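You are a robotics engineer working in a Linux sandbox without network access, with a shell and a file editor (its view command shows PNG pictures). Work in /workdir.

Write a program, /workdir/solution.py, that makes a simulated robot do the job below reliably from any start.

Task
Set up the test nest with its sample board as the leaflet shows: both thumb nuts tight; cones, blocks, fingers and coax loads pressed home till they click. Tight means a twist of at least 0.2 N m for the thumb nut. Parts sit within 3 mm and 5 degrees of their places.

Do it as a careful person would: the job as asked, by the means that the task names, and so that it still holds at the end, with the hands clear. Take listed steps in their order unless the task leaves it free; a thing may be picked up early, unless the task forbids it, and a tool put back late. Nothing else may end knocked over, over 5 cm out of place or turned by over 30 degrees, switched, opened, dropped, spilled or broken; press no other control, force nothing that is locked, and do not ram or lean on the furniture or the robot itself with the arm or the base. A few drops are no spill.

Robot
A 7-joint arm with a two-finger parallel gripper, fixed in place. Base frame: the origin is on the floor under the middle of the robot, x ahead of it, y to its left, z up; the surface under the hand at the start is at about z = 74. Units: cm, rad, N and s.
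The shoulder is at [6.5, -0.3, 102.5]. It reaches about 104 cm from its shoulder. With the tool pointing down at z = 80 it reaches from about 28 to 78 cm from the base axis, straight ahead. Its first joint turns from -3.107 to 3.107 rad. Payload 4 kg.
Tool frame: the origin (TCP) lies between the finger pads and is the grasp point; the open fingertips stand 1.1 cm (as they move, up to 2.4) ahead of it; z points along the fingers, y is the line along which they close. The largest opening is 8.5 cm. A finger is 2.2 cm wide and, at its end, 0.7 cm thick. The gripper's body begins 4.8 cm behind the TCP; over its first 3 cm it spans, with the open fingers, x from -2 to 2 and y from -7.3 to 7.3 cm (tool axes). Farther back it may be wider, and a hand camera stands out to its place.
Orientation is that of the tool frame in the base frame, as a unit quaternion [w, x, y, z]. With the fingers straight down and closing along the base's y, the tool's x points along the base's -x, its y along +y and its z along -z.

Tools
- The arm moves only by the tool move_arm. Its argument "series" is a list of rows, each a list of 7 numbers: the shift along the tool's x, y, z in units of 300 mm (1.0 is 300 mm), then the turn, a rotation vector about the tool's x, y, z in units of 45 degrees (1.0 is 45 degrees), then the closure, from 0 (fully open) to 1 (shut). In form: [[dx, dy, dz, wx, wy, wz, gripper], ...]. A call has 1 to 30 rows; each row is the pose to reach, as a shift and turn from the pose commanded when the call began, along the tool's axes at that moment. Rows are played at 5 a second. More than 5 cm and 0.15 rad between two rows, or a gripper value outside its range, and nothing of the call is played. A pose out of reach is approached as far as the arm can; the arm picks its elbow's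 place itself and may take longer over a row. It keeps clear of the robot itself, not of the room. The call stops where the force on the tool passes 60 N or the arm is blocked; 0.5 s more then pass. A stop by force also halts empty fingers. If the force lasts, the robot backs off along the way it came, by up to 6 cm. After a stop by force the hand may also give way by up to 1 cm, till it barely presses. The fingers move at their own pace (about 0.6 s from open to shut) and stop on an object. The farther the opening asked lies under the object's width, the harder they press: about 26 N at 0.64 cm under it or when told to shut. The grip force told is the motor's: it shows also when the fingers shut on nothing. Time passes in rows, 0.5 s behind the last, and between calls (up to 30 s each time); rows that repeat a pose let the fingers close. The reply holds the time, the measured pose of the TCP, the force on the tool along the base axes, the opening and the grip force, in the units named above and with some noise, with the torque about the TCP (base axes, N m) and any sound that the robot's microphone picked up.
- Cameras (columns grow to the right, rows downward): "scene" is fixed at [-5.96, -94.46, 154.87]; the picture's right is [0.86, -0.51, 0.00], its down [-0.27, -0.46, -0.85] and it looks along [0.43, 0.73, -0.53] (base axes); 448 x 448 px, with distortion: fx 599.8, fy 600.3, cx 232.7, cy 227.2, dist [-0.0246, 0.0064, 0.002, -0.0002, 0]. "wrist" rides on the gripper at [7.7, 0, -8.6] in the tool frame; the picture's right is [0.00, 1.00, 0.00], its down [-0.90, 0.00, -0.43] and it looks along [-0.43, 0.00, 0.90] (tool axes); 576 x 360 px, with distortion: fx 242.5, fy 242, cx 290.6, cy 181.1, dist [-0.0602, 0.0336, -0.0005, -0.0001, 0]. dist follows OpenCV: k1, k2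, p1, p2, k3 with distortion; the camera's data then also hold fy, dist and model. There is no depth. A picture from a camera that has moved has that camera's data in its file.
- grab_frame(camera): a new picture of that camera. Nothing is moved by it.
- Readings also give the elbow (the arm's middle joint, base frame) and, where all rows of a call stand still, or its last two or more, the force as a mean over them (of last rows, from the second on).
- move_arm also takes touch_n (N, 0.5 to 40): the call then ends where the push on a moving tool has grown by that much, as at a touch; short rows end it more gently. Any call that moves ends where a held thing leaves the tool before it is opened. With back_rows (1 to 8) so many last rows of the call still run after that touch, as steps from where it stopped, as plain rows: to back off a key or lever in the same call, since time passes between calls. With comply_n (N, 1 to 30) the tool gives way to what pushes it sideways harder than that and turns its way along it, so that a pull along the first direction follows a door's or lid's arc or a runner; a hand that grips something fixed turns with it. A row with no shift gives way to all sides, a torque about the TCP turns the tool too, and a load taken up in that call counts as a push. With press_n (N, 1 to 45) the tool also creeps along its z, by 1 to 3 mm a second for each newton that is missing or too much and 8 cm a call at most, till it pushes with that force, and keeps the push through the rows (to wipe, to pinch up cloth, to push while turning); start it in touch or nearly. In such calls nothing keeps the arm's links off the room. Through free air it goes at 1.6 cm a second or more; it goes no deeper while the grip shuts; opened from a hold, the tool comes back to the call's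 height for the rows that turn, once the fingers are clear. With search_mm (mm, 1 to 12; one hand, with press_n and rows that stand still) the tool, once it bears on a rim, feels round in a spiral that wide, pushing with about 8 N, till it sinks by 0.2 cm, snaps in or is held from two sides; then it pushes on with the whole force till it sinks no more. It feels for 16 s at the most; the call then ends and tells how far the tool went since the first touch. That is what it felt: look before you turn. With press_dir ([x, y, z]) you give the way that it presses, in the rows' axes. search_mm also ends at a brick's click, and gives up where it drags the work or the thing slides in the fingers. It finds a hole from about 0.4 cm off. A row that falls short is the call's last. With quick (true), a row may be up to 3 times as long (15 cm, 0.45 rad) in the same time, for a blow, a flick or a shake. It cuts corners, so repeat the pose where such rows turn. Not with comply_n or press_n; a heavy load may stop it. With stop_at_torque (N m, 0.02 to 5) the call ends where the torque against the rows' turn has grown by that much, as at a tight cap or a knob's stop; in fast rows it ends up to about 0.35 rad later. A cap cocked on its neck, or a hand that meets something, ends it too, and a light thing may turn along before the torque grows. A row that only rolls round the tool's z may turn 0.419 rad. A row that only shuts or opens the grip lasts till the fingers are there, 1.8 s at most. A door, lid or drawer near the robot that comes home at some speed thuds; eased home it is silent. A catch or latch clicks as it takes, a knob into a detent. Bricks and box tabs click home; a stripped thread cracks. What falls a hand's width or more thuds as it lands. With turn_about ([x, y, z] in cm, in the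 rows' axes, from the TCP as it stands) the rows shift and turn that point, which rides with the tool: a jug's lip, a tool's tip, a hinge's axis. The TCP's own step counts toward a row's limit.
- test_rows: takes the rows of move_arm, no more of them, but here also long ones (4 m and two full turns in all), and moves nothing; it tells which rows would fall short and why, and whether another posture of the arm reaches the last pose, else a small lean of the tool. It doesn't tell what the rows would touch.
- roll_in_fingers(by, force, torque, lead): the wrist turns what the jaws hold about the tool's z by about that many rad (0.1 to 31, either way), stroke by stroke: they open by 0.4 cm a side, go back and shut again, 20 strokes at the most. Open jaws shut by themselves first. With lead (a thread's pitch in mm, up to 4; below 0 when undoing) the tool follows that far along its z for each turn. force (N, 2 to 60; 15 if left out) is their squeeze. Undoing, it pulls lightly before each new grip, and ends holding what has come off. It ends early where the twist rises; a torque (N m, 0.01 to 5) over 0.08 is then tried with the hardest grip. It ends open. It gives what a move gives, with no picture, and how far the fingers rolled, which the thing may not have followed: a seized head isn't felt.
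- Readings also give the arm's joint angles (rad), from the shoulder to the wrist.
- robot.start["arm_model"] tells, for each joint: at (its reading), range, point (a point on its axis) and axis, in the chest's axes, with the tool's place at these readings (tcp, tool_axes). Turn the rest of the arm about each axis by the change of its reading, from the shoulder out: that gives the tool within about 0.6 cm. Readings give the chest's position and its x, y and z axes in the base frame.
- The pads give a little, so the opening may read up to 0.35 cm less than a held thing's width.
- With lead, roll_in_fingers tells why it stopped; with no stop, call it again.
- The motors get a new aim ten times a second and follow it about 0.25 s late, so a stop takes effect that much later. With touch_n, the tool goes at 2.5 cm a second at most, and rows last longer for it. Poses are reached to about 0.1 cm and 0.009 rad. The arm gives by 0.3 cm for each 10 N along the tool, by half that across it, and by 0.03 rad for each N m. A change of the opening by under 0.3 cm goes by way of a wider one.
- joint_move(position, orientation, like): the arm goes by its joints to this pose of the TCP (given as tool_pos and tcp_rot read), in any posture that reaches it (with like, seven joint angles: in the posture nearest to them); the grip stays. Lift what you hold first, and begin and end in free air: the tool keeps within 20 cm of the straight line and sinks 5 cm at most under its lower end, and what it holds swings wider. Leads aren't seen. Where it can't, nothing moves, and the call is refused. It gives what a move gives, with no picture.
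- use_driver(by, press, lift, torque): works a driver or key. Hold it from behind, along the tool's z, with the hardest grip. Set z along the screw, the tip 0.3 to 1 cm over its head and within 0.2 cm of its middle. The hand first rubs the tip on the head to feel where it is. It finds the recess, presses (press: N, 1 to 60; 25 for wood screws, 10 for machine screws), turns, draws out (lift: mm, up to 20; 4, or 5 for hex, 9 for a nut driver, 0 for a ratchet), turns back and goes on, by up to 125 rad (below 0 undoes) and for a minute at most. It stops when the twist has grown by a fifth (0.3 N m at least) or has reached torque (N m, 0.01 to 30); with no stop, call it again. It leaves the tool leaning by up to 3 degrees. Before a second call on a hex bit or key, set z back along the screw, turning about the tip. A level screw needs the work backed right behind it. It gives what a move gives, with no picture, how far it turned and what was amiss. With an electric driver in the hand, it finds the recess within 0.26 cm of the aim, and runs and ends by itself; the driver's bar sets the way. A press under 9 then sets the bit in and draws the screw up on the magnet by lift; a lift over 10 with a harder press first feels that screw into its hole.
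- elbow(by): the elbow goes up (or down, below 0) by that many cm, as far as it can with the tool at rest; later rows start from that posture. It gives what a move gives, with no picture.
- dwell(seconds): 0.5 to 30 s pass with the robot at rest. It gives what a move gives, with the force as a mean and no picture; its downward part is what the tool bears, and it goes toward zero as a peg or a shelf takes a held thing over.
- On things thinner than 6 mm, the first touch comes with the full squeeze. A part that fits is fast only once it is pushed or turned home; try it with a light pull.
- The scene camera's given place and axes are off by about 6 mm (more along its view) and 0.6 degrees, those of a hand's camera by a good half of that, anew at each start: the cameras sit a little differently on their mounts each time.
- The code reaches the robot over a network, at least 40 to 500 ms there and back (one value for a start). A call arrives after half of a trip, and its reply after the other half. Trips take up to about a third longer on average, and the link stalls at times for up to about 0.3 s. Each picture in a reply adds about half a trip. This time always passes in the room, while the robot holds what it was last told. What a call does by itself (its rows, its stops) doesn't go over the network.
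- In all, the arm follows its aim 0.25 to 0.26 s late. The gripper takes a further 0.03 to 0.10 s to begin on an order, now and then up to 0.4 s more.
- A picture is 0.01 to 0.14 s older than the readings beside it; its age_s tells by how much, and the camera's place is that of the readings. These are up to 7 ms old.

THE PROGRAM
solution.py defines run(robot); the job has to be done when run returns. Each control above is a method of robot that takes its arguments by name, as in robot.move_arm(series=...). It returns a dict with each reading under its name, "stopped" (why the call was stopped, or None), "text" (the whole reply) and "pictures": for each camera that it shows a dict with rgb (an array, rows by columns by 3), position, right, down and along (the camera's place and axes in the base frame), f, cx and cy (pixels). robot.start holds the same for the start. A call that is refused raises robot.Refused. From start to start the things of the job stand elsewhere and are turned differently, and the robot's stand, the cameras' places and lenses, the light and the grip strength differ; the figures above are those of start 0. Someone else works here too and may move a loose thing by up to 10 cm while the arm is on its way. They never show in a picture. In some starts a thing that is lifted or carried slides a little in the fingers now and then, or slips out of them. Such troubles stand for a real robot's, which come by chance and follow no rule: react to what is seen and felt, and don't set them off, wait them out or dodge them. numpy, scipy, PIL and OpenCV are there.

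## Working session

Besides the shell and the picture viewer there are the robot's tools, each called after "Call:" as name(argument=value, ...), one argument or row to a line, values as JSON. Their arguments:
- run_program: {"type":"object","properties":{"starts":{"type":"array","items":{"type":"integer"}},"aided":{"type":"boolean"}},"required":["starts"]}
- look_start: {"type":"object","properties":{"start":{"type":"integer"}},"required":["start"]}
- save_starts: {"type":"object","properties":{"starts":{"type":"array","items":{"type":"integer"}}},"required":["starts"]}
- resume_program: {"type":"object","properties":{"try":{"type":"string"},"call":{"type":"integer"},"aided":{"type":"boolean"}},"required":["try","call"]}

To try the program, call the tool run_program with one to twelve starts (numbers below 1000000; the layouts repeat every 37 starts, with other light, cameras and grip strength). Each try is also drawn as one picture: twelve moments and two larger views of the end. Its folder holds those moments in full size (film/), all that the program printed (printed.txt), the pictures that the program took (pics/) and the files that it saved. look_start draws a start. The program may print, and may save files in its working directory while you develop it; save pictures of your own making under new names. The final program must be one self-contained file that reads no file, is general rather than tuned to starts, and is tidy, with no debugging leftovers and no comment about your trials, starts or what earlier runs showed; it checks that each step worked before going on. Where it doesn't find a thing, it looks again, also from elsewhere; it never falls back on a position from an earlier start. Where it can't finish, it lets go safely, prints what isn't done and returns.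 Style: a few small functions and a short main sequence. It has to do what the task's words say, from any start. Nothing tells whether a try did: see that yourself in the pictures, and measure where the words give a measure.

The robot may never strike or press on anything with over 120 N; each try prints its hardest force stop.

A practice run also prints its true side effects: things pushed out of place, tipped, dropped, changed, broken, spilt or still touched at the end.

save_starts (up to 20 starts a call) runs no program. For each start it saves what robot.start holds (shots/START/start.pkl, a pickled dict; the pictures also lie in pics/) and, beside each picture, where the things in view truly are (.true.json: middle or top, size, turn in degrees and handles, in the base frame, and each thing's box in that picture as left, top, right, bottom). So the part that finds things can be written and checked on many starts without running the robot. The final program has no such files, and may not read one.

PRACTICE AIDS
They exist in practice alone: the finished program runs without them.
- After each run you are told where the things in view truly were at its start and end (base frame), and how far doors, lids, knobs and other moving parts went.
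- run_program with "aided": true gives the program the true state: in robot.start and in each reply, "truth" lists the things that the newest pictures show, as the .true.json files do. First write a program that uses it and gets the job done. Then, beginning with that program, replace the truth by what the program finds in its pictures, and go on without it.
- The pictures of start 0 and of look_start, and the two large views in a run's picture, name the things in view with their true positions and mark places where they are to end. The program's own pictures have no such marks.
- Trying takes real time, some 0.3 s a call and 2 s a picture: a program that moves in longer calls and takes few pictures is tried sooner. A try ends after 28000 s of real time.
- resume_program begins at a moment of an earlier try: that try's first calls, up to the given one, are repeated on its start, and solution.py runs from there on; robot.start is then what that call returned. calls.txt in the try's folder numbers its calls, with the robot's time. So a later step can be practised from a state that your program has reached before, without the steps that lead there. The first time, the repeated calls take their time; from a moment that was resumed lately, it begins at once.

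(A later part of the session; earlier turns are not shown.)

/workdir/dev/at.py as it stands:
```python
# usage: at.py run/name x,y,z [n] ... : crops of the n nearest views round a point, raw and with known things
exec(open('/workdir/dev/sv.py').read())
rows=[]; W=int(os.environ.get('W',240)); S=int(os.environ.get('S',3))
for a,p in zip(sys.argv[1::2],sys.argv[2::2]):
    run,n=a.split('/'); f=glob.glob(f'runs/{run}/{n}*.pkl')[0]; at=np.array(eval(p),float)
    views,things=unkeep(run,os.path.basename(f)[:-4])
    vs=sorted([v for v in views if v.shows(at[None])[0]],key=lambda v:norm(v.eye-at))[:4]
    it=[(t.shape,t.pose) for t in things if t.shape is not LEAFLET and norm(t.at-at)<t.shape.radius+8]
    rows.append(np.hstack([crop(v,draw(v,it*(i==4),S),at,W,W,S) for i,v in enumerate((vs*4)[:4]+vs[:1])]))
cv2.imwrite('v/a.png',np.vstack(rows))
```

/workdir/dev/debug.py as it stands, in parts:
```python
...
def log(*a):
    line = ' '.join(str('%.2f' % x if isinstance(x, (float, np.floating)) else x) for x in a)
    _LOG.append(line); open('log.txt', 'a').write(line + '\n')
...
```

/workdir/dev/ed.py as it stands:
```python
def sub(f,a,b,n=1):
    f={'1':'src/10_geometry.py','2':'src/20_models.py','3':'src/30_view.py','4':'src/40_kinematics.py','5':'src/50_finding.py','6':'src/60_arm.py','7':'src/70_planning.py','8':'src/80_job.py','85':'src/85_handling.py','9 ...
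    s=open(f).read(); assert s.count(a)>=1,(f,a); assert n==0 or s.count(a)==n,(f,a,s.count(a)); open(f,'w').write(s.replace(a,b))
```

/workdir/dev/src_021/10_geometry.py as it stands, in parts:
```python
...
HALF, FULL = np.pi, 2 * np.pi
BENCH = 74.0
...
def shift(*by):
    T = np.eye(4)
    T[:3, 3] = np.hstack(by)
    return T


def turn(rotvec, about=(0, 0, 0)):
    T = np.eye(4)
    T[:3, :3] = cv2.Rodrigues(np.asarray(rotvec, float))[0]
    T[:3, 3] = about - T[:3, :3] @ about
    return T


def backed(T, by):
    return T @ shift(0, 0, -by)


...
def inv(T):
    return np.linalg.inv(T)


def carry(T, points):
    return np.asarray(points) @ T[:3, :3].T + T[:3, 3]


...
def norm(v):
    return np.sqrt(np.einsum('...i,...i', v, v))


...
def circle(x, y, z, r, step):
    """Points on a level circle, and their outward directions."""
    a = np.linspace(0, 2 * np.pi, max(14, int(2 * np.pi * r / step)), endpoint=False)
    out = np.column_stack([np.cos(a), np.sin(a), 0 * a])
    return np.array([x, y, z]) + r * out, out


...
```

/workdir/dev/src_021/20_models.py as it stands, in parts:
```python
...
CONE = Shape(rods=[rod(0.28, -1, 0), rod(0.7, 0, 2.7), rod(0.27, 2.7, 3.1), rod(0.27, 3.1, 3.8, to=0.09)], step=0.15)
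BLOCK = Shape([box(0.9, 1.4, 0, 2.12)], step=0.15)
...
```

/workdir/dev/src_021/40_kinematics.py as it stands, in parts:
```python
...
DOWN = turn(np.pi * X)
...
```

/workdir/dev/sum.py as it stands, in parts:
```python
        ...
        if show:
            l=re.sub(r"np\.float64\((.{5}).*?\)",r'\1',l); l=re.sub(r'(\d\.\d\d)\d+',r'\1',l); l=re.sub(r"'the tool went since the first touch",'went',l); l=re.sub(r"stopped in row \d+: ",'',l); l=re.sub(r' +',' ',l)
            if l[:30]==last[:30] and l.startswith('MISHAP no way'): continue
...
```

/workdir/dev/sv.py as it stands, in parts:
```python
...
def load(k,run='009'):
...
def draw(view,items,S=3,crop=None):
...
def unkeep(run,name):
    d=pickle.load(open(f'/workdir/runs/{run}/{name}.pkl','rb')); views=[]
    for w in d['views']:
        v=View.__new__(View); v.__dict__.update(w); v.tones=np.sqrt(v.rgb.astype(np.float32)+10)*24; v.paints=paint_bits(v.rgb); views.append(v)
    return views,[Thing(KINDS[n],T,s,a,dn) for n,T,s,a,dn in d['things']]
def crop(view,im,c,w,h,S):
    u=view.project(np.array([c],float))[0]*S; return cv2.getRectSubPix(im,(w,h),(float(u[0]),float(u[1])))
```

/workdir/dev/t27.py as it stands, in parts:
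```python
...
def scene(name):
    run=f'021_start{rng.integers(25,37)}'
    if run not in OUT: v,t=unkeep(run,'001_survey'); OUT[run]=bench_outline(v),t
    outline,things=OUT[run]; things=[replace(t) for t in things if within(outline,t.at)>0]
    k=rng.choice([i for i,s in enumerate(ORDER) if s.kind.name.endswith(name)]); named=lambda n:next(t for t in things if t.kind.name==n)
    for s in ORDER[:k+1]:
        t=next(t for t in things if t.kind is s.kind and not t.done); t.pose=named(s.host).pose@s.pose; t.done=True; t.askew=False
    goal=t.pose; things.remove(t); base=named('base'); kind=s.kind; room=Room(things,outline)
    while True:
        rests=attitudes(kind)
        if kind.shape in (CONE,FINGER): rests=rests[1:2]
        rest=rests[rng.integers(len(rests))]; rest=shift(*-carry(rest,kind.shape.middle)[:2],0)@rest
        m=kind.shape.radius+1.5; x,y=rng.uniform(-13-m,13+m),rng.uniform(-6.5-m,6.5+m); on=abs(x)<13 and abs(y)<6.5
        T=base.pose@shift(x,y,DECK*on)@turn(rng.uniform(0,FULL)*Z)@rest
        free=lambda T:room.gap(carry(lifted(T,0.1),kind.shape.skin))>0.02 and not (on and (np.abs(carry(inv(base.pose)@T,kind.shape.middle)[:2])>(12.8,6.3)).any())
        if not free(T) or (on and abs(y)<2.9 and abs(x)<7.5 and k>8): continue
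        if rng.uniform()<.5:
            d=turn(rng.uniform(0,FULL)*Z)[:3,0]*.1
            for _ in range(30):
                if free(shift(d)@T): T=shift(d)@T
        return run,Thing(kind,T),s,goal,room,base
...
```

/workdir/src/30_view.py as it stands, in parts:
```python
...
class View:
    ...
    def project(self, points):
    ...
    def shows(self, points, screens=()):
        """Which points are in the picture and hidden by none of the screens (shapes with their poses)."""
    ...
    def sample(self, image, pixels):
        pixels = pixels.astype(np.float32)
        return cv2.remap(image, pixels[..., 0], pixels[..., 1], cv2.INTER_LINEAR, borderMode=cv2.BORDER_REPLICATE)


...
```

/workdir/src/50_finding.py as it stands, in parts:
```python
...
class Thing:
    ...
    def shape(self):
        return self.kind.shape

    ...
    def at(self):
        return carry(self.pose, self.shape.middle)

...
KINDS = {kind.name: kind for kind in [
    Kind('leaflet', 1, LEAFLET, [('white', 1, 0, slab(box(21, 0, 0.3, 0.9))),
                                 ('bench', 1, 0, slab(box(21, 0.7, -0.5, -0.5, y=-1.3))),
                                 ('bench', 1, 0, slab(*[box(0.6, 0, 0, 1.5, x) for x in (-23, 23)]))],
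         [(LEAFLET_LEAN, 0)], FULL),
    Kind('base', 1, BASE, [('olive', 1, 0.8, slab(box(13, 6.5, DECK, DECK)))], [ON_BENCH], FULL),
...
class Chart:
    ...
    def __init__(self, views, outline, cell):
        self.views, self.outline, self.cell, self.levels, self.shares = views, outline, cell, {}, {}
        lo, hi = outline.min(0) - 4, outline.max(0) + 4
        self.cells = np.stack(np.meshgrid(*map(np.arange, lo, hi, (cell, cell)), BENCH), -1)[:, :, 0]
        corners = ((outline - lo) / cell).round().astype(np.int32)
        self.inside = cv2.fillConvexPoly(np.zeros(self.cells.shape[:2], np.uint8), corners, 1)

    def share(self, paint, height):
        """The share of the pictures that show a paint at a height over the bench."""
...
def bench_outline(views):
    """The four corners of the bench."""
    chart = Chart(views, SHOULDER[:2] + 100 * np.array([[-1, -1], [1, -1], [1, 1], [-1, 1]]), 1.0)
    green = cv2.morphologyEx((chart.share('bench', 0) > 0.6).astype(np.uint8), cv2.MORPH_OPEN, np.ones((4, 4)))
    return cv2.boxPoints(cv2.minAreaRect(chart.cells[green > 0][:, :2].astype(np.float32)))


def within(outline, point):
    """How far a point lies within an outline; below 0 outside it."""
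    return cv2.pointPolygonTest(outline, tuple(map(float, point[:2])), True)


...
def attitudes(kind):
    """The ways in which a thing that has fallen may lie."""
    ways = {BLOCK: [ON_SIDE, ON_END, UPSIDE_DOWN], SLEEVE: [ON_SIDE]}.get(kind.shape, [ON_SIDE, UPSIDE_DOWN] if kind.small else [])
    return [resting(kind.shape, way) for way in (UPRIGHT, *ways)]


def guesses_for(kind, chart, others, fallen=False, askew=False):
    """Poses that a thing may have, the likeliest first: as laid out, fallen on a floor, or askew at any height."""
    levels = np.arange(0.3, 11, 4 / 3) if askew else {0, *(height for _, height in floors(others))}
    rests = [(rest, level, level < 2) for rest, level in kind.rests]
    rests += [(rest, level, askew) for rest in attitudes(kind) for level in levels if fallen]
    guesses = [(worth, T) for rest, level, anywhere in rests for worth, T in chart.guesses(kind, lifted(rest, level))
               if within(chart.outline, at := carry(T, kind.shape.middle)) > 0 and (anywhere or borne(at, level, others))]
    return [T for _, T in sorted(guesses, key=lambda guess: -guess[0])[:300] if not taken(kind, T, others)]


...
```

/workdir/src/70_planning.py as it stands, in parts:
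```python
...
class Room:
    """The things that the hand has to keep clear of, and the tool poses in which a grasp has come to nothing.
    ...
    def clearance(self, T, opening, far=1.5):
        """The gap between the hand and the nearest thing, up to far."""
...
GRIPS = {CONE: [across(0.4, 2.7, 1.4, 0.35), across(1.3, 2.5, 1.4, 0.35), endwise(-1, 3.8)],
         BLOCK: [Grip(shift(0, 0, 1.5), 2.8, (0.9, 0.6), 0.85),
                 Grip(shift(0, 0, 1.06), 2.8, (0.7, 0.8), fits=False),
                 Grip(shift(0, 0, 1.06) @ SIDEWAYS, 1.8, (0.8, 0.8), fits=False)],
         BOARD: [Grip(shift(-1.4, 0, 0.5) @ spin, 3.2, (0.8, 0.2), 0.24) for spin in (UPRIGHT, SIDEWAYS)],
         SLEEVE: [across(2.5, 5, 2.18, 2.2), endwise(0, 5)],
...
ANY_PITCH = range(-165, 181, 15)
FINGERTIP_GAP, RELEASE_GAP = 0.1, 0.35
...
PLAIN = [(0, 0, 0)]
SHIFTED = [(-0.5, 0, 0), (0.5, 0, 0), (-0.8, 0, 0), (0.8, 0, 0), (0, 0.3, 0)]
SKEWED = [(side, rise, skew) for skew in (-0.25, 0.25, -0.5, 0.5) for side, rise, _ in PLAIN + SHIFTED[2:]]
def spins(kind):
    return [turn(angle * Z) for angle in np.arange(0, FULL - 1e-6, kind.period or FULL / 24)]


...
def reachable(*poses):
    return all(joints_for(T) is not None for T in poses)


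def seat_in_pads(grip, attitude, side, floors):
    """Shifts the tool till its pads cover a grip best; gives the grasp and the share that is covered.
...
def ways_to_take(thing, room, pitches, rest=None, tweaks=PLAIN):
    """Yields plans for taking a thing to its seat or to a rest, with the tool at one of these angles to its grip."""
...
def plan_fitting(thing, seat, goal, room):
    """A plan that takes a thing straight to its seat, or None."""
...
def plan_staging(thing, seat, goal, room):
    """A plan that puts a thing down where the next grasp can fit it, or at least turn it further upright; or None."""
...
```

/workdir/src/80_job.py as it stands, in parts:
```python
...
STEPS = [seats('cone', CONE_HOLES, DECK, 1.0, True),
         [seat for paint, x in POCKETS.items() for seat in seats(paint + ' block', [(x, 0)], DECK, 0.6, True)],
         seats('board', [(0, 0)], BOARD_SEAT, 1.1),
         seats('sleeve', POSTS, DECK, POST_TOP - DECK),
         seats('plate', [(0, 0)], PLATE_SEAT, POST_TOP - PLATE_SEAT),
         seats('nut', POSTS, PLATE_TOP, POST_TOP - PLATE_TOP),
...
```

```bash
cd /workdir && cat > dev/t28.py <<'E'
exec(open('/workdir/dev/sv.py').read())
for d in sorted(glob.glob('runs/021_start*')):
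    views,things=unkeep(d[5:],'001_survey'); o=bench_outline(views)
    print(d[5:],len(things),sorted((round(within(o,t.at),1),t.kind.name,round(t.at[0],1)) for t in things)[:2],o.round(0).ravel())
E
python3 dev/t28.py
```

```text
021_start25 24 [(1.1, 'red block', np.float64(41.1)), (1.4, 'green block', np.float64(41.4))] [ 40. -63. 106. -63. 106.  65.  40.  65.]
021_start26 24 [(0.1, 'red block', np.float64(40.1)), (1.8, 'blue block', np.float64(41.8))] [ 40. -68. 102. -68. 102.  60.  40.  60.]
021_start27 24 [(1.1, 'blue block', np.float64(36.1)), (3.4, 'load', np.float64(38.4))] [ 35.  75.  35. -53. 105. -53. 105.  75.]
021_start28 24 [(2.8, 'nut', np.float64(37.8)), (3.7, 'yellow block', np.float64(38.7))] [ 35. -53. 102. -53. 102.  75.  35.  75.]
021_start29 24 [(0.0, 'finger', np.float64(40.0)), (2.3, 'finger', np.float64(42.3))] [ 40. -58. 102. -58. 102.  70.  40.  70.]
021_start30 24 [(2.1, 'finger', np.float64(39.3)), (3.0, 'finger', np.float64(20.4))] [ -28.  -61.   22. -111.  113.  -20.   63.   30.]
021_start31 24 [(-0.4, 'yellow block', np.float64(29.6)), (1.3, 'finger', np.float64(31.3))] [ 30. -58. 100. -58. 100.  70.  30.  70.]
021_start32 24 [(-7.5, 'leaflet', np.float64(43.6)), (1.4, 'blue block', np.float64(31.4))] [ 30. -43. 100. -43. 100.  85.  30.  85.]
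021_start33 24 [(0.9, 'finger', np.float64(35.9)), (3.7, 'finger', np.float64(38.7))] [ 35. -68. 105. -68. 105.  60.  35.  60.]
021_start34 24 [(2.8, 'blue block', np.float64(42.8)), (3.4, 'finger', np.float64(43.4))] [ 40. -58. 102. -58. 102.  70.  40.  70.]
021_start35 24 [(6.2, 'board', np.float64(36.2)), (6.7, 'finger', np.float64(36.7))] [ 30. -63.  99. -63.  99.  65.  30.  65.]
021_start36 24 [(5.7, 'board', np.float64(35.7)), (5.9, 'finger', np.float64(35.9))] [ 30. -58.  96. -58.  96.  70.  30.  70.]
```

```bash
cd /workdir && python3 - <<'E'
exec(open('dev/ed.py').read())
sub('5',"carry(T, kind.shape.middle)) > 0 and","carry(T, kind.shape.middle)) > -3 and")
sub('5',"""        self.inside = cv2.fillConvexPoly(np.zeros(self.cells.shape[:2], np.uint8), corners, 1)
""","""        inside = cv2.fillConvexPoly(np.zeros(self.cells.shape[:2], np.uint8), corners, 1)
        self.inside = cv2.dilate(inside, np.ones((7, 7)))
""")
sub('dev/t27.py',"within(outline,t.at)>0","within(outline,t.at)>-3")
E
(timeout 570 python3 dev/t27.py 1 14 block sleeve load > v/o0.txt 2>&1 & timeout 570 python3 dev/t27.py 2 14 nut finger > v/o1.txt 2>&1; wait); cat v/o0.txt v/o1.txt
```

```text
block sssssssssdssss 6 s
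sleeve ddssdssddsdsss 7 s
    nut 2 [-5.8  8.1  1.4] [-1.   0.2  0. ]
nut ds-ssssdsdssds 14 s
    finger 9 [ 5.6 -3.3  4.1] [ 1.  -0.2  0. ]
    finger 13 [-15.2   2.5   0.7] [-1.  0.  0.]
finger sssssssss-sss- 22 s
```

```bash
cd /workdir && cat > dev/t29.py <<'E'
# planner on real cases: run/NNN or dev/cases/x.pkl
exec(open('/workdir/dev/sv.py').read())
ORDER=list(itertools.chain(*STEPS))
def case(a):
    if a.endswith('.pkl'):
        run,name,T,k,goal,th,outline=pickle.load(open(a,'rb')); things=[Thing(KINDS[n],P_,done=d) for n,P_,d in th]
        return Thing(KINDS[name],T),ORDER[k],goal,Room(things,outline)
    run,n=a.split('/'); views,things=unkeep(run,os.path.basename(glob.glob(f'runs/{run}/{n}*.pkl')[0])[:-4]); outline=bench_outline(unkeep(run,'001_survey')[0])
    thing=things.pop(); seat=ORDER[sum(t.done for t in things)]
    return thing,seat,next(t for t in things if t.kind.name==seat.host).pose@seat.pose,Room(things,outline)
if __name__=='__main__':
  for a in sys.argv[1:]:
    thing,seat,goal,room=case(a); t0=time.time()
    p=plan_fitting(thing,seat,goal,room) or plan_staging(thing,seat,goal,room)
    print(a,thing.kind.name,thing.pose[2,2].round(2),p and (p.staging,round(p.cost,2),p.width,'tool z',(p.source@p.grasp)[:3,2],'to',p.target[2,2].round(2)),round(time.time()-t0),'s',flush=True)
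    if not p: print('   takes',[[len(list(ways_to_take(thing,room,ANY_PITCH,r,tw))) for r in attitudes(thing.kind)] for tw in (PLAIN,SHIFTED,SKEWED)])
E
python3 dev/t29.py 020_start22/053 020_start23/076 020_start20/078 020_start18/057 dev/cases/*.pkl
```

```text
020_start22/053 green block -0.0 None 11 s
   takes [[0, 0, 0, 0], [0, 0, 0, 0], [0, 0, 0, 0]]
020_start23/076 green block 0.0 None 9 s
   takes [[0, 0, 0, 0], [0, 0, 0, 0], [0, 0, 0, 0]]
020_start20/078 nut -1.0 (True, np.float64(1.58), 2.76, 'tool z', array([ 0.,  0., -1.]), 'to', np.float64(-1.0)) 32 s
020_start18/057 plate 0.71 None 0 s
   takes [[0], [0], [0]]
dev/cases/finger_2_13.pkl finger -0.0 None 47 s
   takes [[0, 0, 0], [0, 0, 0], [0, 0, 0]]
dev/cases/finger_2_9.pkl finger 0.0 None 103 s
   takes [[0, 0, 0], [0, 0, 0], [0, 0, 0]]
dev/cases/nut_2_2.pkl nut -0.0 None 16 s
   takes [[0, 0, 0], [0, 0, 0], [0, 0, 0]]
```

```bash
cd /workdir && cat > dev/t30.py <<'E'
__name__='x'; exec(open('/workdir/dev/t29.py').read())
thing,seat,goal,room=case('020_start23/076'); base=room.things[0]
print((inv(base.pose)@thing.pose).round(2), carry(inv(base.pose),thing.at))
grip=GRIPS[BLOCK][2]
for spin,pitch,roll,side in itertools.product(spins(thing.kind),np.radians(ANY_PITCH),(0,),(0,.5,-.5,.8,-.8)):
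    source=thing.pose@spin; att=turn(pitch*Y)@DOWN@turn(roll*Z); tool=source@grip.frame@att
    if tool[2,2]>-.9: continue
    bench=source[2,:3],BENCH+FINGERTIP_GAP-source[2,3]
    grasp,cover=seat_in_pads(grip,att,side,[bench]); tool=source@grasp
    print(round(np.degrees(pitch)),side,round(cover,2),reachable(tool),carry(inv(base.pose)@tool,(0,0,2.43)),[round(room.clearance(backed(tool,by),2.4),2) for by in (0,.5,1,2,6)])
E
python3 dev/t30.py | head -24
```

```text
[[ 0.04 -0.09 -1.    5.49]
 [-0.36  0.93 -0.1  -2.64]
 [ 0.93  0.36  0.    4.92]
 [ 0.    0.    0.    1.  ]] [ 4.44 -2.74  4.92]
```

```bash
cd /workdir && for k in 24 21; do echo == $k; tac runs/020_start$k/log.txt | sed '/^DROP/q' | tac | grep -v "^  \[" | sed -E "s/np.float64\(([-0-9.]{4})[^)]*\)/\1/g; s/array//g; s/the commanded pose.*one//; s/the tool went since the first touch/went/" | cut -c1-200 | head -42; done; grep -n "found no way" -B9 runs/020_start14/log.txt | head -12 | cut -c1-150; awk '$2>728 && $2<744' runs/020_start14/trace.txt | cut -c1-330 | sed -E 's/wrist_force.*gripper_force//'; grep -i "joint_move" runs/020_start14/calls.txt | tail -3 | cut -c1-300
```

```text
== 24
DROP cone [60.61  6.5  92.28] 12 16
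MISHAP dropped t=188.6 [61.21  2.66 86.34] 6.01
  seek cone 3 [(0.58, ([59.52,  7.35, 78.59]), 0.27, True)] 141.50 ('TRUE', [([42.0, 43.0, 78.8], 0), ([59.6, 7.4, 78.5], 69), ([60.4, 15.5, 78.8], 0), ([42.0, 28.0, 78.8], 0)])
  seek cone 6 [(0.55, ([59.48,  7.42, 78.78]), -0.2, True)] 183.47 ('TRUE', [([42.0, 43.0, 78.8], 0), ([59.6, 7.4, 78.5], 69), ([60.4, 15.5, 78.8], 0), ([42.0, 28.0, 78.8], 0)])
cone staging 1.37 0.00 up -0.29 0.00 t=269.8 188.43
  see cone 3 0.52 [-0.02  0.    0.09] 2.43
  see cone 1 0.58 [ 0.03 -0.02  0.  ] 0.32
  gripped 1.37 1.40 [ 0.   -0.02  0.  ] [-0.3  0.2 -0.3]
  hold 0.42 2.21 [-0.01  0.02  0.13] [0.03 1.66 0.1 ] 1.37
  put [ 0.03 -0.03  0.36] [ 0.  -0.2  3.4]
cone direct 0.62 0.00 pitch 0.00 t=344.4 197.53
  see cone 1 0.62 [-0.01  0.16  0.  ] 0.01
  see cone 1 0.74 [-0.03 -0.18  0.  ] 0.01
  gripped 1.41 1.40 [0.   0.03 0.  ] [ 0.2  0.7 -0.2]
  hold 0.54 1.06 [ 0.05  0.03 -0.11] [ 0.12 -0.49  0.  ] 1.41
  see base 1 0.69 [-0.   -0.01  0.  ] 0.23
  bear [-0.02  0.05  0.53] [-0.4  0.2  4.7] 1.41 []
  press 20 [ 0.02  0.05 -0.03] [-4.9  0.1 19.2] 1.41 ['heard: snap']
cone direct 0.64 0.00 pitch 0.00 t=386.9 202.69
  see cone 1 0.60 [-0.05  0.03  0.  ] 0.01
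  see cone 1 0.72 [-0.02  0.    0.  ] 0.00
  gripped 1.34 1.40 [-0.   -0.01 -0.  ] [-0.4 -0.3  0.3]
  hold 0.45 0.95 [ 0.02  0.03 -0.05] [ 0.18 -0.55  0.  ] 1.34
  see base 1 0.60 [-0.03  0.02  0.  ] 0.07
  bear [0.02 0.05 0.57] [-1.1  1.3  3.5] 1.34 []
  press 20 [0.04 0.07 0.  ] [-5.6  0.7 19.7] 1.34 ['heard: snap']
cone direct 2.44 0.00 pitch 45.00 t=419.9 204.09
  see cone 1 0.55 [ 0.13  0.02 -0.  ] 0.53
  see cone 1 0.58 [ 0.02  0.07 -0.  ] 1.11
  gripped 1.33 1.40 [ 0.   -0.05  0.  ] [-0.1 -0.6 -0.4]
  see base 1 0.60 [-0.07  0.02  0.  ] 0.08
  hold 0.49 1.73 [-0.21  0.02  0.32] [ 0.04  3.77 -0.04] 1.33
  bear [ 0.05  0.03 -0.01] [0.6 1.5 4.3] 1.33 []
  press 20 [-0.6  -1.72  3.03] [-2.2 -0.1 19.6] 0.01 []
  press 32 [-0.39 -1.71  3.02] [-3.9 -1.  32.3] 0.01 []
  press 44 [ 0.4  -1.6   3.01] [ 2.4  0.3 44.5] 0.01 []
  top [ 0.05  0.04 -0.1 ] [0.8 0.5 2.1] False
MISHAP the cone did not go home t=482.3 [57.15  2.45 86.34] 0.01
cone direct 0.81 0.00 pitch 0.00 t=484.3 211.65
  see cone 3 0.63 [ 0.13 -0.01  0.17] 1.65
  see cone 1 0.59 [ 0.04  0.   -0.  ] 1.32
  gripped 1.40 1.40 [ 0.   -0.05  0.  ] [-0.1  0.3  0.3]
== 21
DROP nut [59.71 17.25 88.97] 12 16
MISHAP dropped t=1504.2 [59.34 17.3  88.81] 5.91
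  seek nut 3 [(0.66, ([41.82, 24.19, 75.38]), 1.64, False)] 343.85 ('TRUE', [([41.7, 24.2, 75.3], 90), ([84.2, -12.7, 74.7], 0)])
  seek nut 6 [(0.6365516488468557, ([41.75, 24.22, 75.38]), -2.3, False)] 375.29 ('TRUE', [([41.7, 24.2, 75.3], 90), ([84.2, -12.7, 74.7], 0)])
nut staging 0.44 0.00 up 1.00 1.00 t=1564.5 379.21
  see nut 1 0.73 [-0.03 -0.05  0.  ] 0.00
  see nut 1 0.60 [-0.06  0.02 -0.  ] 0.00
  gripped 2.72 2.76 [-0.   -0.07  0.  ] [-0.8 -0.1  0.2]
  hold 0.76 1.31 [-0.1   0.04  0.14] [ 0.04 -0.21  0.01] 2.72
  put [-0.02  0.01 -0.02] [-1.7 -0.1  3.9]
nut direct 0.73 0.00 pitch 0.00 t=1628.1 381.52
  see nut 1 0.85 [ 0.05 -0.04 -0.  ] 0.00
  see nut 1 0.58 [-0.05 -0.07 -0.  ] 0.01
  gripped 2.77 2.76 [ 0.   -0.02 -0.  ] [-0.4 -1.3  2.7]
MISHAP the arm was stopped on its way (stopped in row 7: the held thing left the tool; ) t=1645.9 [66.39  2.92 91.91] 0.00
  seek nut 3 [(0.745319036015838, ([ 61.17, -12.45,  74.75]), np.float64(1.0), False)] 385.72 ('TRUE', [([41.7, 24.2, 75.3], 90), ([61.1, -12.5, 74.7], 0)])
  seek nut 6 [(0.760961297712333, ([ 61.14, -12.48,  74.75]), np.float64(1.0), False)] 391.38 ('TRUE', [([41.7, 24.2, 75.3], 90), ([61.1, -12.5, 74.7], 0)])
nut direct 0.75 0.00 pitch 0.00 t=1700.3 393.42
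  see nut 1 0.81 [ 0.06 -0.07 -0.  ] 0.00
  see nut 1 0.68 [-0.08  0.04 -0.  ] 0.01
  gripped 2.72 2.76 [-0.   -0.06 -0.  ] [-0.7 -0.5 -0.4]
  hold 0.75 1.73 [-0.08  0.05  0.1 ] [ 0.09  1.9  -0.  ] 2.72
  see base 1 0.79 [-0.03 -0.05 -0.  ] 0.21
  bear [0.01 0.08 0.72] [-1.4  0.9  4.3] 2.72 []
  roll [-0.01  0.08  0.47] [ 0.3 -0.4 -0.1] 4.10 ['fingers rolled: 15.882', 'strokes: 6']
  roll [-0.07  0.1   0.17] [-0.3 -0.3 -0.6] 4.05 ['fingers rolled: 15.708', 'strokes: 6']
  roll [-0.02  0.12  0.08] [0.3 0.6 0.6] 3.89 ['fingers rolled: 5.847', 'strokes: 5', 'stopped: the twist at the wrist rose to the torque asked for']
  top [ 0.05  0.05 -0.  ] [-2.1 -1.2  5.6] True
nut staging 2.83 0.00 up -0.00 1.00 t=1934.9 397.86
  see nut 1 0.66 [-0.1  -0.05 -0.  ] 2.13
  see nut 1 0.58 [ 0.01  0.03 -0.  ] 1.16
  gripped 2.72 2.76 [-0.  0. -0.] [-0.2  0.   0.5]
MISHAP it found no way there; nothing moved t=1959.0 [41.11 22.18 88.45] 2.72
  hold 0.75 1.10 [-0.14  0.03  0.15] [-0.04  0.4   0.02] 2.72
  put [0.02 0.03 0.  ] [-0.9 -1.3  4.6]
nut staging 3.83 0.00 up -0.00 1.00 t=1976.0 401.84
  see nut 1 0.67 [ 0.09  0.   -0.  ] 1.36
  see nut 1 0.57 [ 0.01  0.04 -0.  ] 0.07
  gripped 2.72 2.76 [-0.    0.06 -0.  ] [-0.1 -1.2  0.9]
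MISHAP it found no way there; nothing moved t=1993.9 [40.96 22.57 92.09] 2.72
MISHAP it found no way there; nothing moved t=2001.4 [41.18 22.41 94.15] 2.72
MISHAP it found no way there; nothing moved t=2005.0 [41.09 22.29 96.23] 2.72
98-  hold 0.94 1.38 [-0.21  0.    0.17] [ 0.08  0.3  -0.08] 2.81
99-  [035_hold]
100-  put [ 0.08  0.04 -0.03] [-1.8 -0.4  4.5]
101-yellow block staging 1.95 0.00 up 0.00 1.00 t=712.7 200.20
102-  see yellow block 1 0.85 [0.05 0.03 0.  ] 0.21
103-  [036_see]
104-  see yellow block 1 0.60 [-0.01 -0.06  0.  ] 0.00
105-  [037_see]
106-  gripped 2.81 2.80 [0.   0.01 0.  ] [-0.8  0.2  0.1]
107:MISHAP it found no way there; nothing moved t=742.0 [66.75 22.16 82.1 ] 2.81
--
109-  hold 0.95 1.73 [-0.02 -0.    0.08] [ 0.05  3.31 -0.06] 2.81
time: 728.4 | tool_pos: [64.77, 26.06, 83.77] | tcp_rot: [0.199, 0.792, -0.475, 0.328] | : 0.0 | joint angles: [0.749, 1.148, -0.007, 0.885, 0.768, 1.422, -2.079]
time: 729.6 | tool_pos: [64.78, 26.0, 80.81] | tcp_rot: [0.199, 0.792, -0.475, 0.328] | : 0.0 | joint angles: [0.75, 1.19, 0.002, 0.894, 0.768, 1.384, -2.108]
time: 731.7 | tool_pos: [64.79, 25.97, 80.79] | tcp_rot: [0.199, 0.792, -0.475, 0.328] | : 0.1 | joint angles: [0.75, 1.19, 0.002, 0.894, 0.768, 1.382, -2.11]
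time: 732.9 | tool_pos: [65.33, 25.15, 79.76] | tcp_rot: [0.2, 0.79, -0.479, 0.327] | : 0.1 | joint angles: [0.737, 1.206, 0.007, 0.892, 0.768, 1.367, -2.114]
time: 735.6 | tool_pos: [66.74, 22.59, 76.93] | tcp_rot: [0.199, 0.79, -0.479, 0.326] | : 0.1 | joint angles: [0.7, 1.236, 0.023, 0.925, 0.78, 1.29, -2.126]
time: 737.4 | tool_pos: [66.81, 22.28, 76.58] | tcp_rot: [0.2, 0.79, -0.478, 0.327] | : 0.0 | joint angles: [0.696, 1.237, 0.026, 0.935, 0.782, 1.279, -2.131]
time: 738.9 | tool_pos: [66.8, 22.3, 76.6] | tcp_rot: [0.199, 0.79, -0.478, 0.327] | : 41.6 | joint angles: [0.696, 1.236, 0.026, 0.935, 0.782, 1.279, -2.131]
time: 740.6 | tool_pos: [66.83, 22.2, 78.59] | tcp_rot: [0.199, 0.79, -0.478, 0.327] | : 41.6 | joint angles: [0.695, 1.203, 0.026, 0.942, 0.777, 1.297, -2.11]
time: 742.0 | tool_pos: [66.75, 22.16, 82.1] | tcp_rot: [0.199, 0.79, -0.478, 0.327] | : 41.9 | joint angles: [0.696, 1.147, 0.028, 0.948, 0.766, 1.332, -2.073]
532 1158.4 s joint_move
535 1163.2 s joint_move
542 1171.8 s joint_move
```

```bash
cd /workdir && awk '$2>440 && $2<500' runs/020_start24/trace.txt | sed -E 's/tcp_rot[^|]*\|//; s/moment[^|]*\|//; s/gripper_force[^|]*\| joint[^|]*//' | cut -c1-200; cat runs/0[12]*/trace.txt | grep -o "heard: [^|]*" | sort | uniq -c; grep -n "did not go home" -A1 runs/020_start24/log.txt | head -3; S=3 W=230 python3 dev/at.py 020_start24/$(grep "did not go home" -A1 runs/020_start24/log.txt | sed -n 2p | tr -dc 0-9) 57.15,2.45,79 020_start24/$(grep "did not go home" -A4 runs/020_start24/log.txt | sed -n 5p | tr -dc 0-9) 57.15,2.45,79
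```

```text
time: 441.0 | tool_pos: [48.94, -43.6, 93.33] |  wrist_force: [0.4, -0.3, -0.3] |  grip_width: 1.33 | 
time: 448.8 | tool_pos: [56.75, 8.41, 93.35] |  wrist_force: [0.1, 0.4, 0.1] |  grip_width: 1.33 | 
time: 449.8 | tool_pos: [56.66, 8.45, 90.4] |  wrist_force: [-1.4, 0.9, 0.4] |  grip_width: 1.33 | 
time: 454.0 | tool_pos: [58.11, 4.2, 82.88] |  wrist_force: [0.0, -0.1, 0.5] |  grip_width: 1.33 | 
time: 455.6 | tool_pos: [57.96, 4.26, 81.66] |  wrist_force: [0.2, 0.5, -0.5] |  grip_width: 1.33 | 
time: 458.7 | tool_pos: [58.03, 4.23, 80.37] |  wrist_force: [0.6, 1.5, 4.3] | mean force: [0.35, 0.09, 2.56] |  grip_width: 1.33 | 
time: 460.5 | tool_pos: [58.03, 4.22, 80.37] |  wrist_force: [0.1, -0.3, 0.6] | mean force: [-0.11, -0.22, 0.31] |  grip_width: 2.05 | 
time: 462.0 | tool_pos: [58.92, 6.08, 82.24] |  wrist_force: [-0.2, -0.9, -0.3] |  grip_width: 2.05 | 
time: 463.4 | tool_pos: [58.92, 6.04, 82.28] |  wrist_force: [-0.4, -0.1, 0.3] | mean force: [0.04, -0.21, -0.08] |  grip_width: 0.01 | 
time: 467.1 | tool_pos: [57.15, 2.55, 86.68] |  wrist_force: [-0.2, 0.1, -0.3] |  grip_width: 0.01 | 
time: 468.2 | tool_pos: [57.1, 2.45, 85.53] |  wrist_force: [0.5, 0.7, -1.2] |  grip_width: 0.01 | 
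time: 472.0 | tool_pos: [57.18, 2.46, 83.47] |  wrist_force: [-0.1, -0.3, 4.5] | mean force: [0.17, -0.01, 1.68] |  grip_width: 0.01 | 
time: 474.3 | tool_pos: [57.38, 2.48, 83.41] |  wrist_force: [-2.2, -0.1, 19.6] | mean force: [-1.74, -0.18, 18.03] |  grip_width: 0.01 | 
time: 476.7 | tool_pos: [57.59, 2.49, 83.4] |  wrist_force: [-3.9, -1.0, 32.3] | mean force: [-3.56, -0.14, 30.19] |  grip_width: 0.01 | 
time: 479.0 | tool_pos: [58.38, 2.6, 83.39] |  wrist_force: [2.4, 0.3, 44.5] | mean force: [1.53, 0.14, 41.43] |  grip_width: 0.01 | 
time: 480.9 | tool_pos: [57.17, 2.52, 83.49] |  wrist_force: [0.8, 0.5, 2.1] | mean force: [0.13, 0.0, 12.8] |  grip_width: 0.01 | 
time: 482.3 | tool_pos: [57.15, 2.45, 86.34] |  wrist_force: [0.8, -0.3, 0.9] |  grip_width: 0.01 | 
time: 484.3 | tool_pos: [57.1, 2.46, 89.35] |  wrist_force: [-1.0, 0.3, 0.3] |  grip_width: 0.01 | 
time: 491.3 | tool_pos: [57.1, 2.46, 89.31] |  wrist_force: [0.4, -0.1, 0.1] | mean force: [0.12, -0.08, -0.03] |  grip_width: 4.44 | 
time: 494.8 | tool_pos: [56.77, 2.82, 90.04] |  wrist_force: [0.2, -0.2, 0.6] |  grip_width: 4.44 | 
time: 496.4 | tool_pos: [56.76, 2.78, 93.79] |  wrist_force: [1.0, 0.0, -1.1] |  grip_width: 4.44 | 
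      6 heard: pop
    372 heard: snap
     12 heard: snap 
     18 heard: thud
      7 heard: thud 
76:MISHAP the cone did not go home t=482.3 [57.15  2.45 86.34] 0.01
77-  [026_mishap]
--
```

View /workdir/v/a.png

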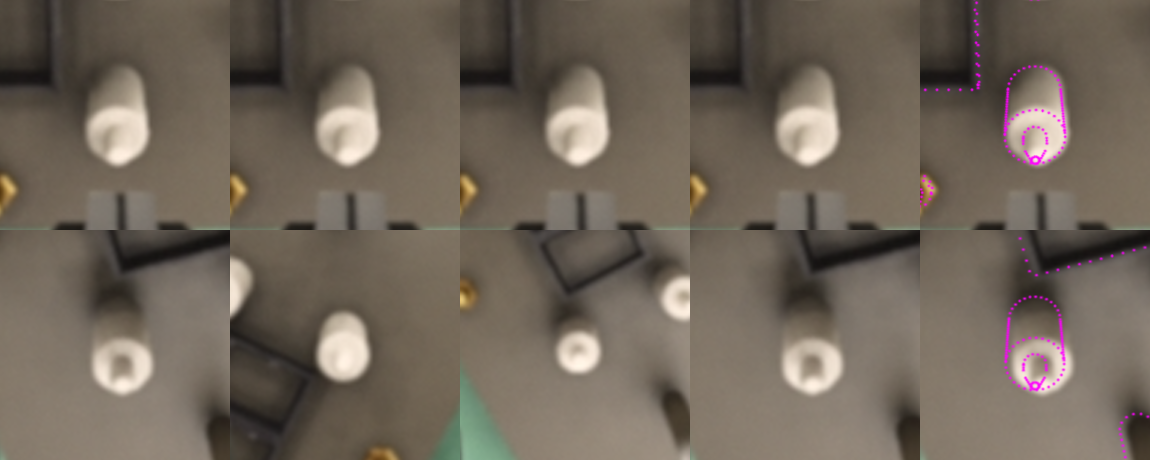

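```bash
cd /workdir && sed -n '76,175p' runs/020_start24/log.txt | grep -v "^  \[\|  see\|  hold" | sed -E "s/np.float64\(([-0-9.]{4})[^)]*\)/\1/g; s/array//g; s/the commanded pose.*one//; s/the tool went since the first touch/went/" | cut -c1-170 | head -50; grep -l "heard: pop" runs/*/trace.txt; awk '$2>505 && $2<530' runs/020_start24/trace.txt | sed -E 's/tcp_rot[^|]*\|//; s/moment[^|]*\|//; s/gripper_force[^|]*\| joint[^|]*//' | cut -c1-200
```

```text
MISHAP the cone did not go home t=482.3 [57.15  2.45 86.34] 0.01
cone direct 0.81 0.00 pitch 0.00 t=484.3 211.65
  gripped 1.40 1.40 [ 0.   -0.05  0.  ] [-0.1  0.3  0.3]
  bear [-0.01  0.04  0.08] [-0.1  1.1  4. ] 1.40 []
  press 20 [0.06 0.03 0.03] [-5.7  1.2 20.3] 1.40 []
  press 20 [ 0.27 -0.04  2.51] [-2.1  0.5 20.6] 0.00 []
  press 32 [ 0.65 -0.    2.51] [-1.3  0.6 30.5] 0.00 []
  press 44 [1.35 0.07 2.43] [ 6.2  0.  42.2] 0.00 []
  top [ 0.06 -0.01 -0.12] [-1.  -0.1  2.6] False
MISHAP the cone did not go home t=548.4 [57.13  2.42 86.39] 0.00
cone direct 0.84 0.00 pitch 0.00 t=550.3 219.30
  gripped 1.40 1.40 [-0.   -0.06 -0.  ] [-0.2 -0.3  1.8]
  bear [ 0.03 -0.03  0.16] [-2.  -0.2  5. ] 1.40 []
  press 20 [ 0.05 -0.03  0.13] [-4.3 -0.3 20.3] 1.40 []
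  press 20 [ 0.25 -0.06  2.58] [-2.4 -0.3 20. ] 0.00 []
  press 32 [0.61 0.02 2.59] [-1.4  0.6 32.3] 0.00 []
  press 44 [1.33 0.03 2.53] [ 4.9  0.6 43.5] 0.00 []
  top [ 0.06  0.06 -0.13] [ 1.  -0.9  2.7] False
MISHAP the cone did not go home t=631.5 [57.22  2.52 86.35] 0.00
cone direct 0.96 0.00 pitch 0.00 t=633.3 226.90
  gripped 1.39 1.40 [0.   0.01 0.  ] [-1.   0.   0.6]
  bear [-0.01  0.11  0.3 ] [-2.3  2.1  5.2] 1.39 []
  press 20 [0.04 0.11 0.26] [-5.5  1.2 19.9] 1.39 []
  press 20 [0.3  0.   2.56] [-1.2  0.8 19.3] 0.00 []
  press 32 [0.64 0.03 2.56] [-0.6  0.1 34.9] 0.00 []
  press 44 [1.3  0.08 2.51] [ 5.1  0.3 44.3] 0.00 []
  top [ 0.04  0.02 -0.11] [-0.2  0.   2.6] False
MISHAP the cone did not go home t=697.9 [57.24  2.45 86.43] 0.00
cone direct 0.99 0.00 pitch 0.00 t=699.9 233.88
  gripped 1.41 1.40 [0.   0.05 0.  ] [-0.8  0.5  0.1]
  bear [-0.02  0.05  0.2 ] [-1.6  0.3  4.2] 1.41 []
  press 20 [-0.    0.05  0.18] [-6.7  0.2 20.5] 1.41 []
  press 20 [0.29 0.06 2.57] [-2.   0.1 18.9] 0.00 []
  press 32 [0.55 0.05 2.56] [-1.9  0.3 31.5] 0.00 []
  press 44 [1.37 0.18 2.46] [ 6.3  1.5 43.6] 0.00 []
  top [ 0.05  0.01 -0.13] [-0.3  0.   2.6] False
MISHAP the cone did not go home t=776.8 [57.32  2.41 86.37] 0.00
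cone direct 0.99 0.00 pitch 0.00 t=778.9 240.56
  gripped 1.39 1.40 [ 0.    0.04 -0.  ] [ 0.2  0.3 -0.4]
  bear [ 0.01 -0.01  0.16] [-0.9 -0.9  5.8] 1.39 []
  press 20 [ 0.04 -0.01  0.13] [-6.6 -0.2 19.5] 1.39 []
  press 20 [0.3  0.01 2.59] [-1.6 -0.7 19.2] 0.00 []
  press 32 [ 0.65 -0.01  2.6 ] [-0.3  0.2 30.6] 0.00 []
  press 44 [1.39 0.04 2.5 ] [ 6.4  0.  43.1] 0.00 []
  top [ 0.05  0.03 -0.11] [-0.1  1.1  2.2] False
MISHAP the cone did not go home t=860.2 [57.2   2.48 86.37] 0.00
cone direct 1.01 0.00 pitch 0.00 t=861.9 248.22
  gripped 1.39 1.40 [ 0.   -0.01  0.  ] [ 0.4 -0.5  0.2]
runs/019_start4/trace.txt
runs/020_start13/trace.txt
runs/020_start17/trace.txt
runs/020_start23/trace.txt
time: 506.5 | tool_pos: [57.21, 2.45, 86.94] |  wrist_force: [-0.1, 0.8, 0.4] |  grip_width: 4.44 | 
time: 508.5 | tool_pos: [57.17, 2.47, 86.9] |  wrist_force: [0.0, 0.4, -0.8] | mean force: [0.15, 0.11, 0.0] |  grip_width: 2.43 | 
time: 509.5 | tool_pos: [57.44, 2.54, 85.45] |  wrist_force: [1.2, -0.4, -1.1] |  grip_width: 2.43 | 
time: 512.1 | tool_pos: [57.34, 2.48, 81.43] |  wrist_force: [-0.6, -0.7, -0.9] |  grip_width: 2.43 | 
time: 513.6 | tool_pos: [57.32, 2.52, 81.02] |  wrist_force: [0.4, -0.6, -0.4] |  grip_width: 2.43 | 
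time: 514.9 | tool_pos: [57.3, 2.52, 81.0] |  wrist_force: [-0.1, 0.3, 0.3] | mean force: [-0.28, 0.33, 0.05] |  grip_width: 1.4 | 
time: 516.4 | tool_pos: [57.31, 2.51, 83.03] |  wrist_force: [-0.1, 0.1, 0.2] |  grip_width: 1.4 | 
time: 517.6 | tool_pos: [57.14, 2.5, 83.27] |  wrist_force: [-0.5, -1.3, 0.2] |  grip_width: 1.4 | 
time: 519.8 | tool_pos: [57.21, 2.53, 82.16] |  wrist_force: [0.3, 0.5, 0.9] |  grip_width: 1.4 | 
time: 523.0 | tool_pos: [57.21, 2.59, 81.0] |  wrist_force: [-0.1, 1.1, 4.0] | mean force: [-0.61, 0.95, 2.66] |  grip_width: 1.4 | 
time: 525.3 | tool_pos: [57.28, 2.58, 80.95] |  wrist_force: [-5.7, 1.2, 20.3] | mean force: [-4.61, 1.17, 18.57] |  grip_width: 1.4 | 
time: 527.2 | tool_pos: [57.25, 2.57, 80.99] |  wrist_force: [0.7, 1.6, 1.0] | mean force: [-0.03, 1.81, 4.43] |  grip_width: 1.4 | 
time: 528.7 | tool_pos: [57.23, 2.56, 80.92] |  wrist_force: [-0.6, -0.8, 0.0] | mean force: [0.15, 0.49, 0.31] |  grip_width: 2.05 | 
```

```bash
cd /workdir && cat > dev/t31.py <<'E'
exec(open('/workdir/dev/sv.py').read())
def stem_showing(T,views):
    ends=[carry(T,np.vstack([circle(0,0,z,0.22,0.1)[0] for z in zs])) for zs in ((-0.85,-0.7),(3.55,3.4))]
    out=[]
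    for v in views:
        if all(v.shows(e,[(CONE,T@shift(0,0,0))]).mean()>0.3 and v.shows(e).all() for e in ends):
            a,b=(v.sample(v.tones,v.project(e)[None])[0,:,0].mean() for e in ends); out.append(round(float(a-b)))
    return out
ims=[]
for d in sorted(glob.glob('runs/0[12][019]_start*')):
    if not os.path.exists(d+'/log.txt'): continue
    L=open(d+'/log.txt').read().split('\n')
    for i,l in enumerate(L):
        if l.startswith('  seek cone') and '[]' not in l.split('TRUE')[0] and not L[i+2].startswith('  seek') and L[i+1].startswith('  ['):
            n=L[i+1].strip()[1:-1]; views,things=unkeep(d[5:],n); t=things[-1]
            if t.shape is not CONE: continue
            vs=sorted(views,key=lambda v:norm(v.eye-t.at))[:5]
            print(d[5:],n,t.pose[2,2].round(2),round(t.score,2),stem_showing(t.pose,vs),stem_showing(t.pose@turn(HALF*X,(0,0,1.35)),vs))
            ims.append(np.vstack([crop(vs[0],draw(vs[0],it,3),t.at,180,180,3) for it in ([],[(CONE,t.pose)])]))
cv2.imwrite('v/a.png',np.hstack(ims))
E
python3 dev/t31.py
```

```text
019_start9 011_seek 0.0 0.73 [] []
020_start14 016_seek -0.0 0.81 [53, 56, 58, 51, 67] [-53, -56, -58, -51, -67]
020_start15 006_seek 0.0 0.78 [44, 31, 31] [-44, -31, -31]
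020_start16 015_seek 0.0 0.66 [25, 16, 35, 36] [-25, -16, -35, -36]
020_start16 023_seek -0.0 0.73 [17, 24, 25, 26, 21] [-17, -24, -25, -26, -21]
020_start17 014_seek 1.0 0.69 [] []
020_start19 014_seek 0.0 0.66 [-57, -16, -37] [57, 16, 37, 47]
020_start21 010_seek -0.0 0.78 [0, 13, 22, 11, 19] [0, -13, -22, -11, -19]
020_start21 024_seek 0.0 0.83 [17, 24, 23, 18] [-17, -24, -23, -18]
020_start22 018_seek 0.0 0.76 [35, 30, 28, 36] [-35, -30, -28, -36]
020_start23 006_seek 0.0 0.67 [14, 20, 13, 8] [-14, -20, -13, -8]
020_start24 010_seek -0.29 0.55 [61, 31, 23, 51, 20] [-61, -31, -23, -51, -20]
```

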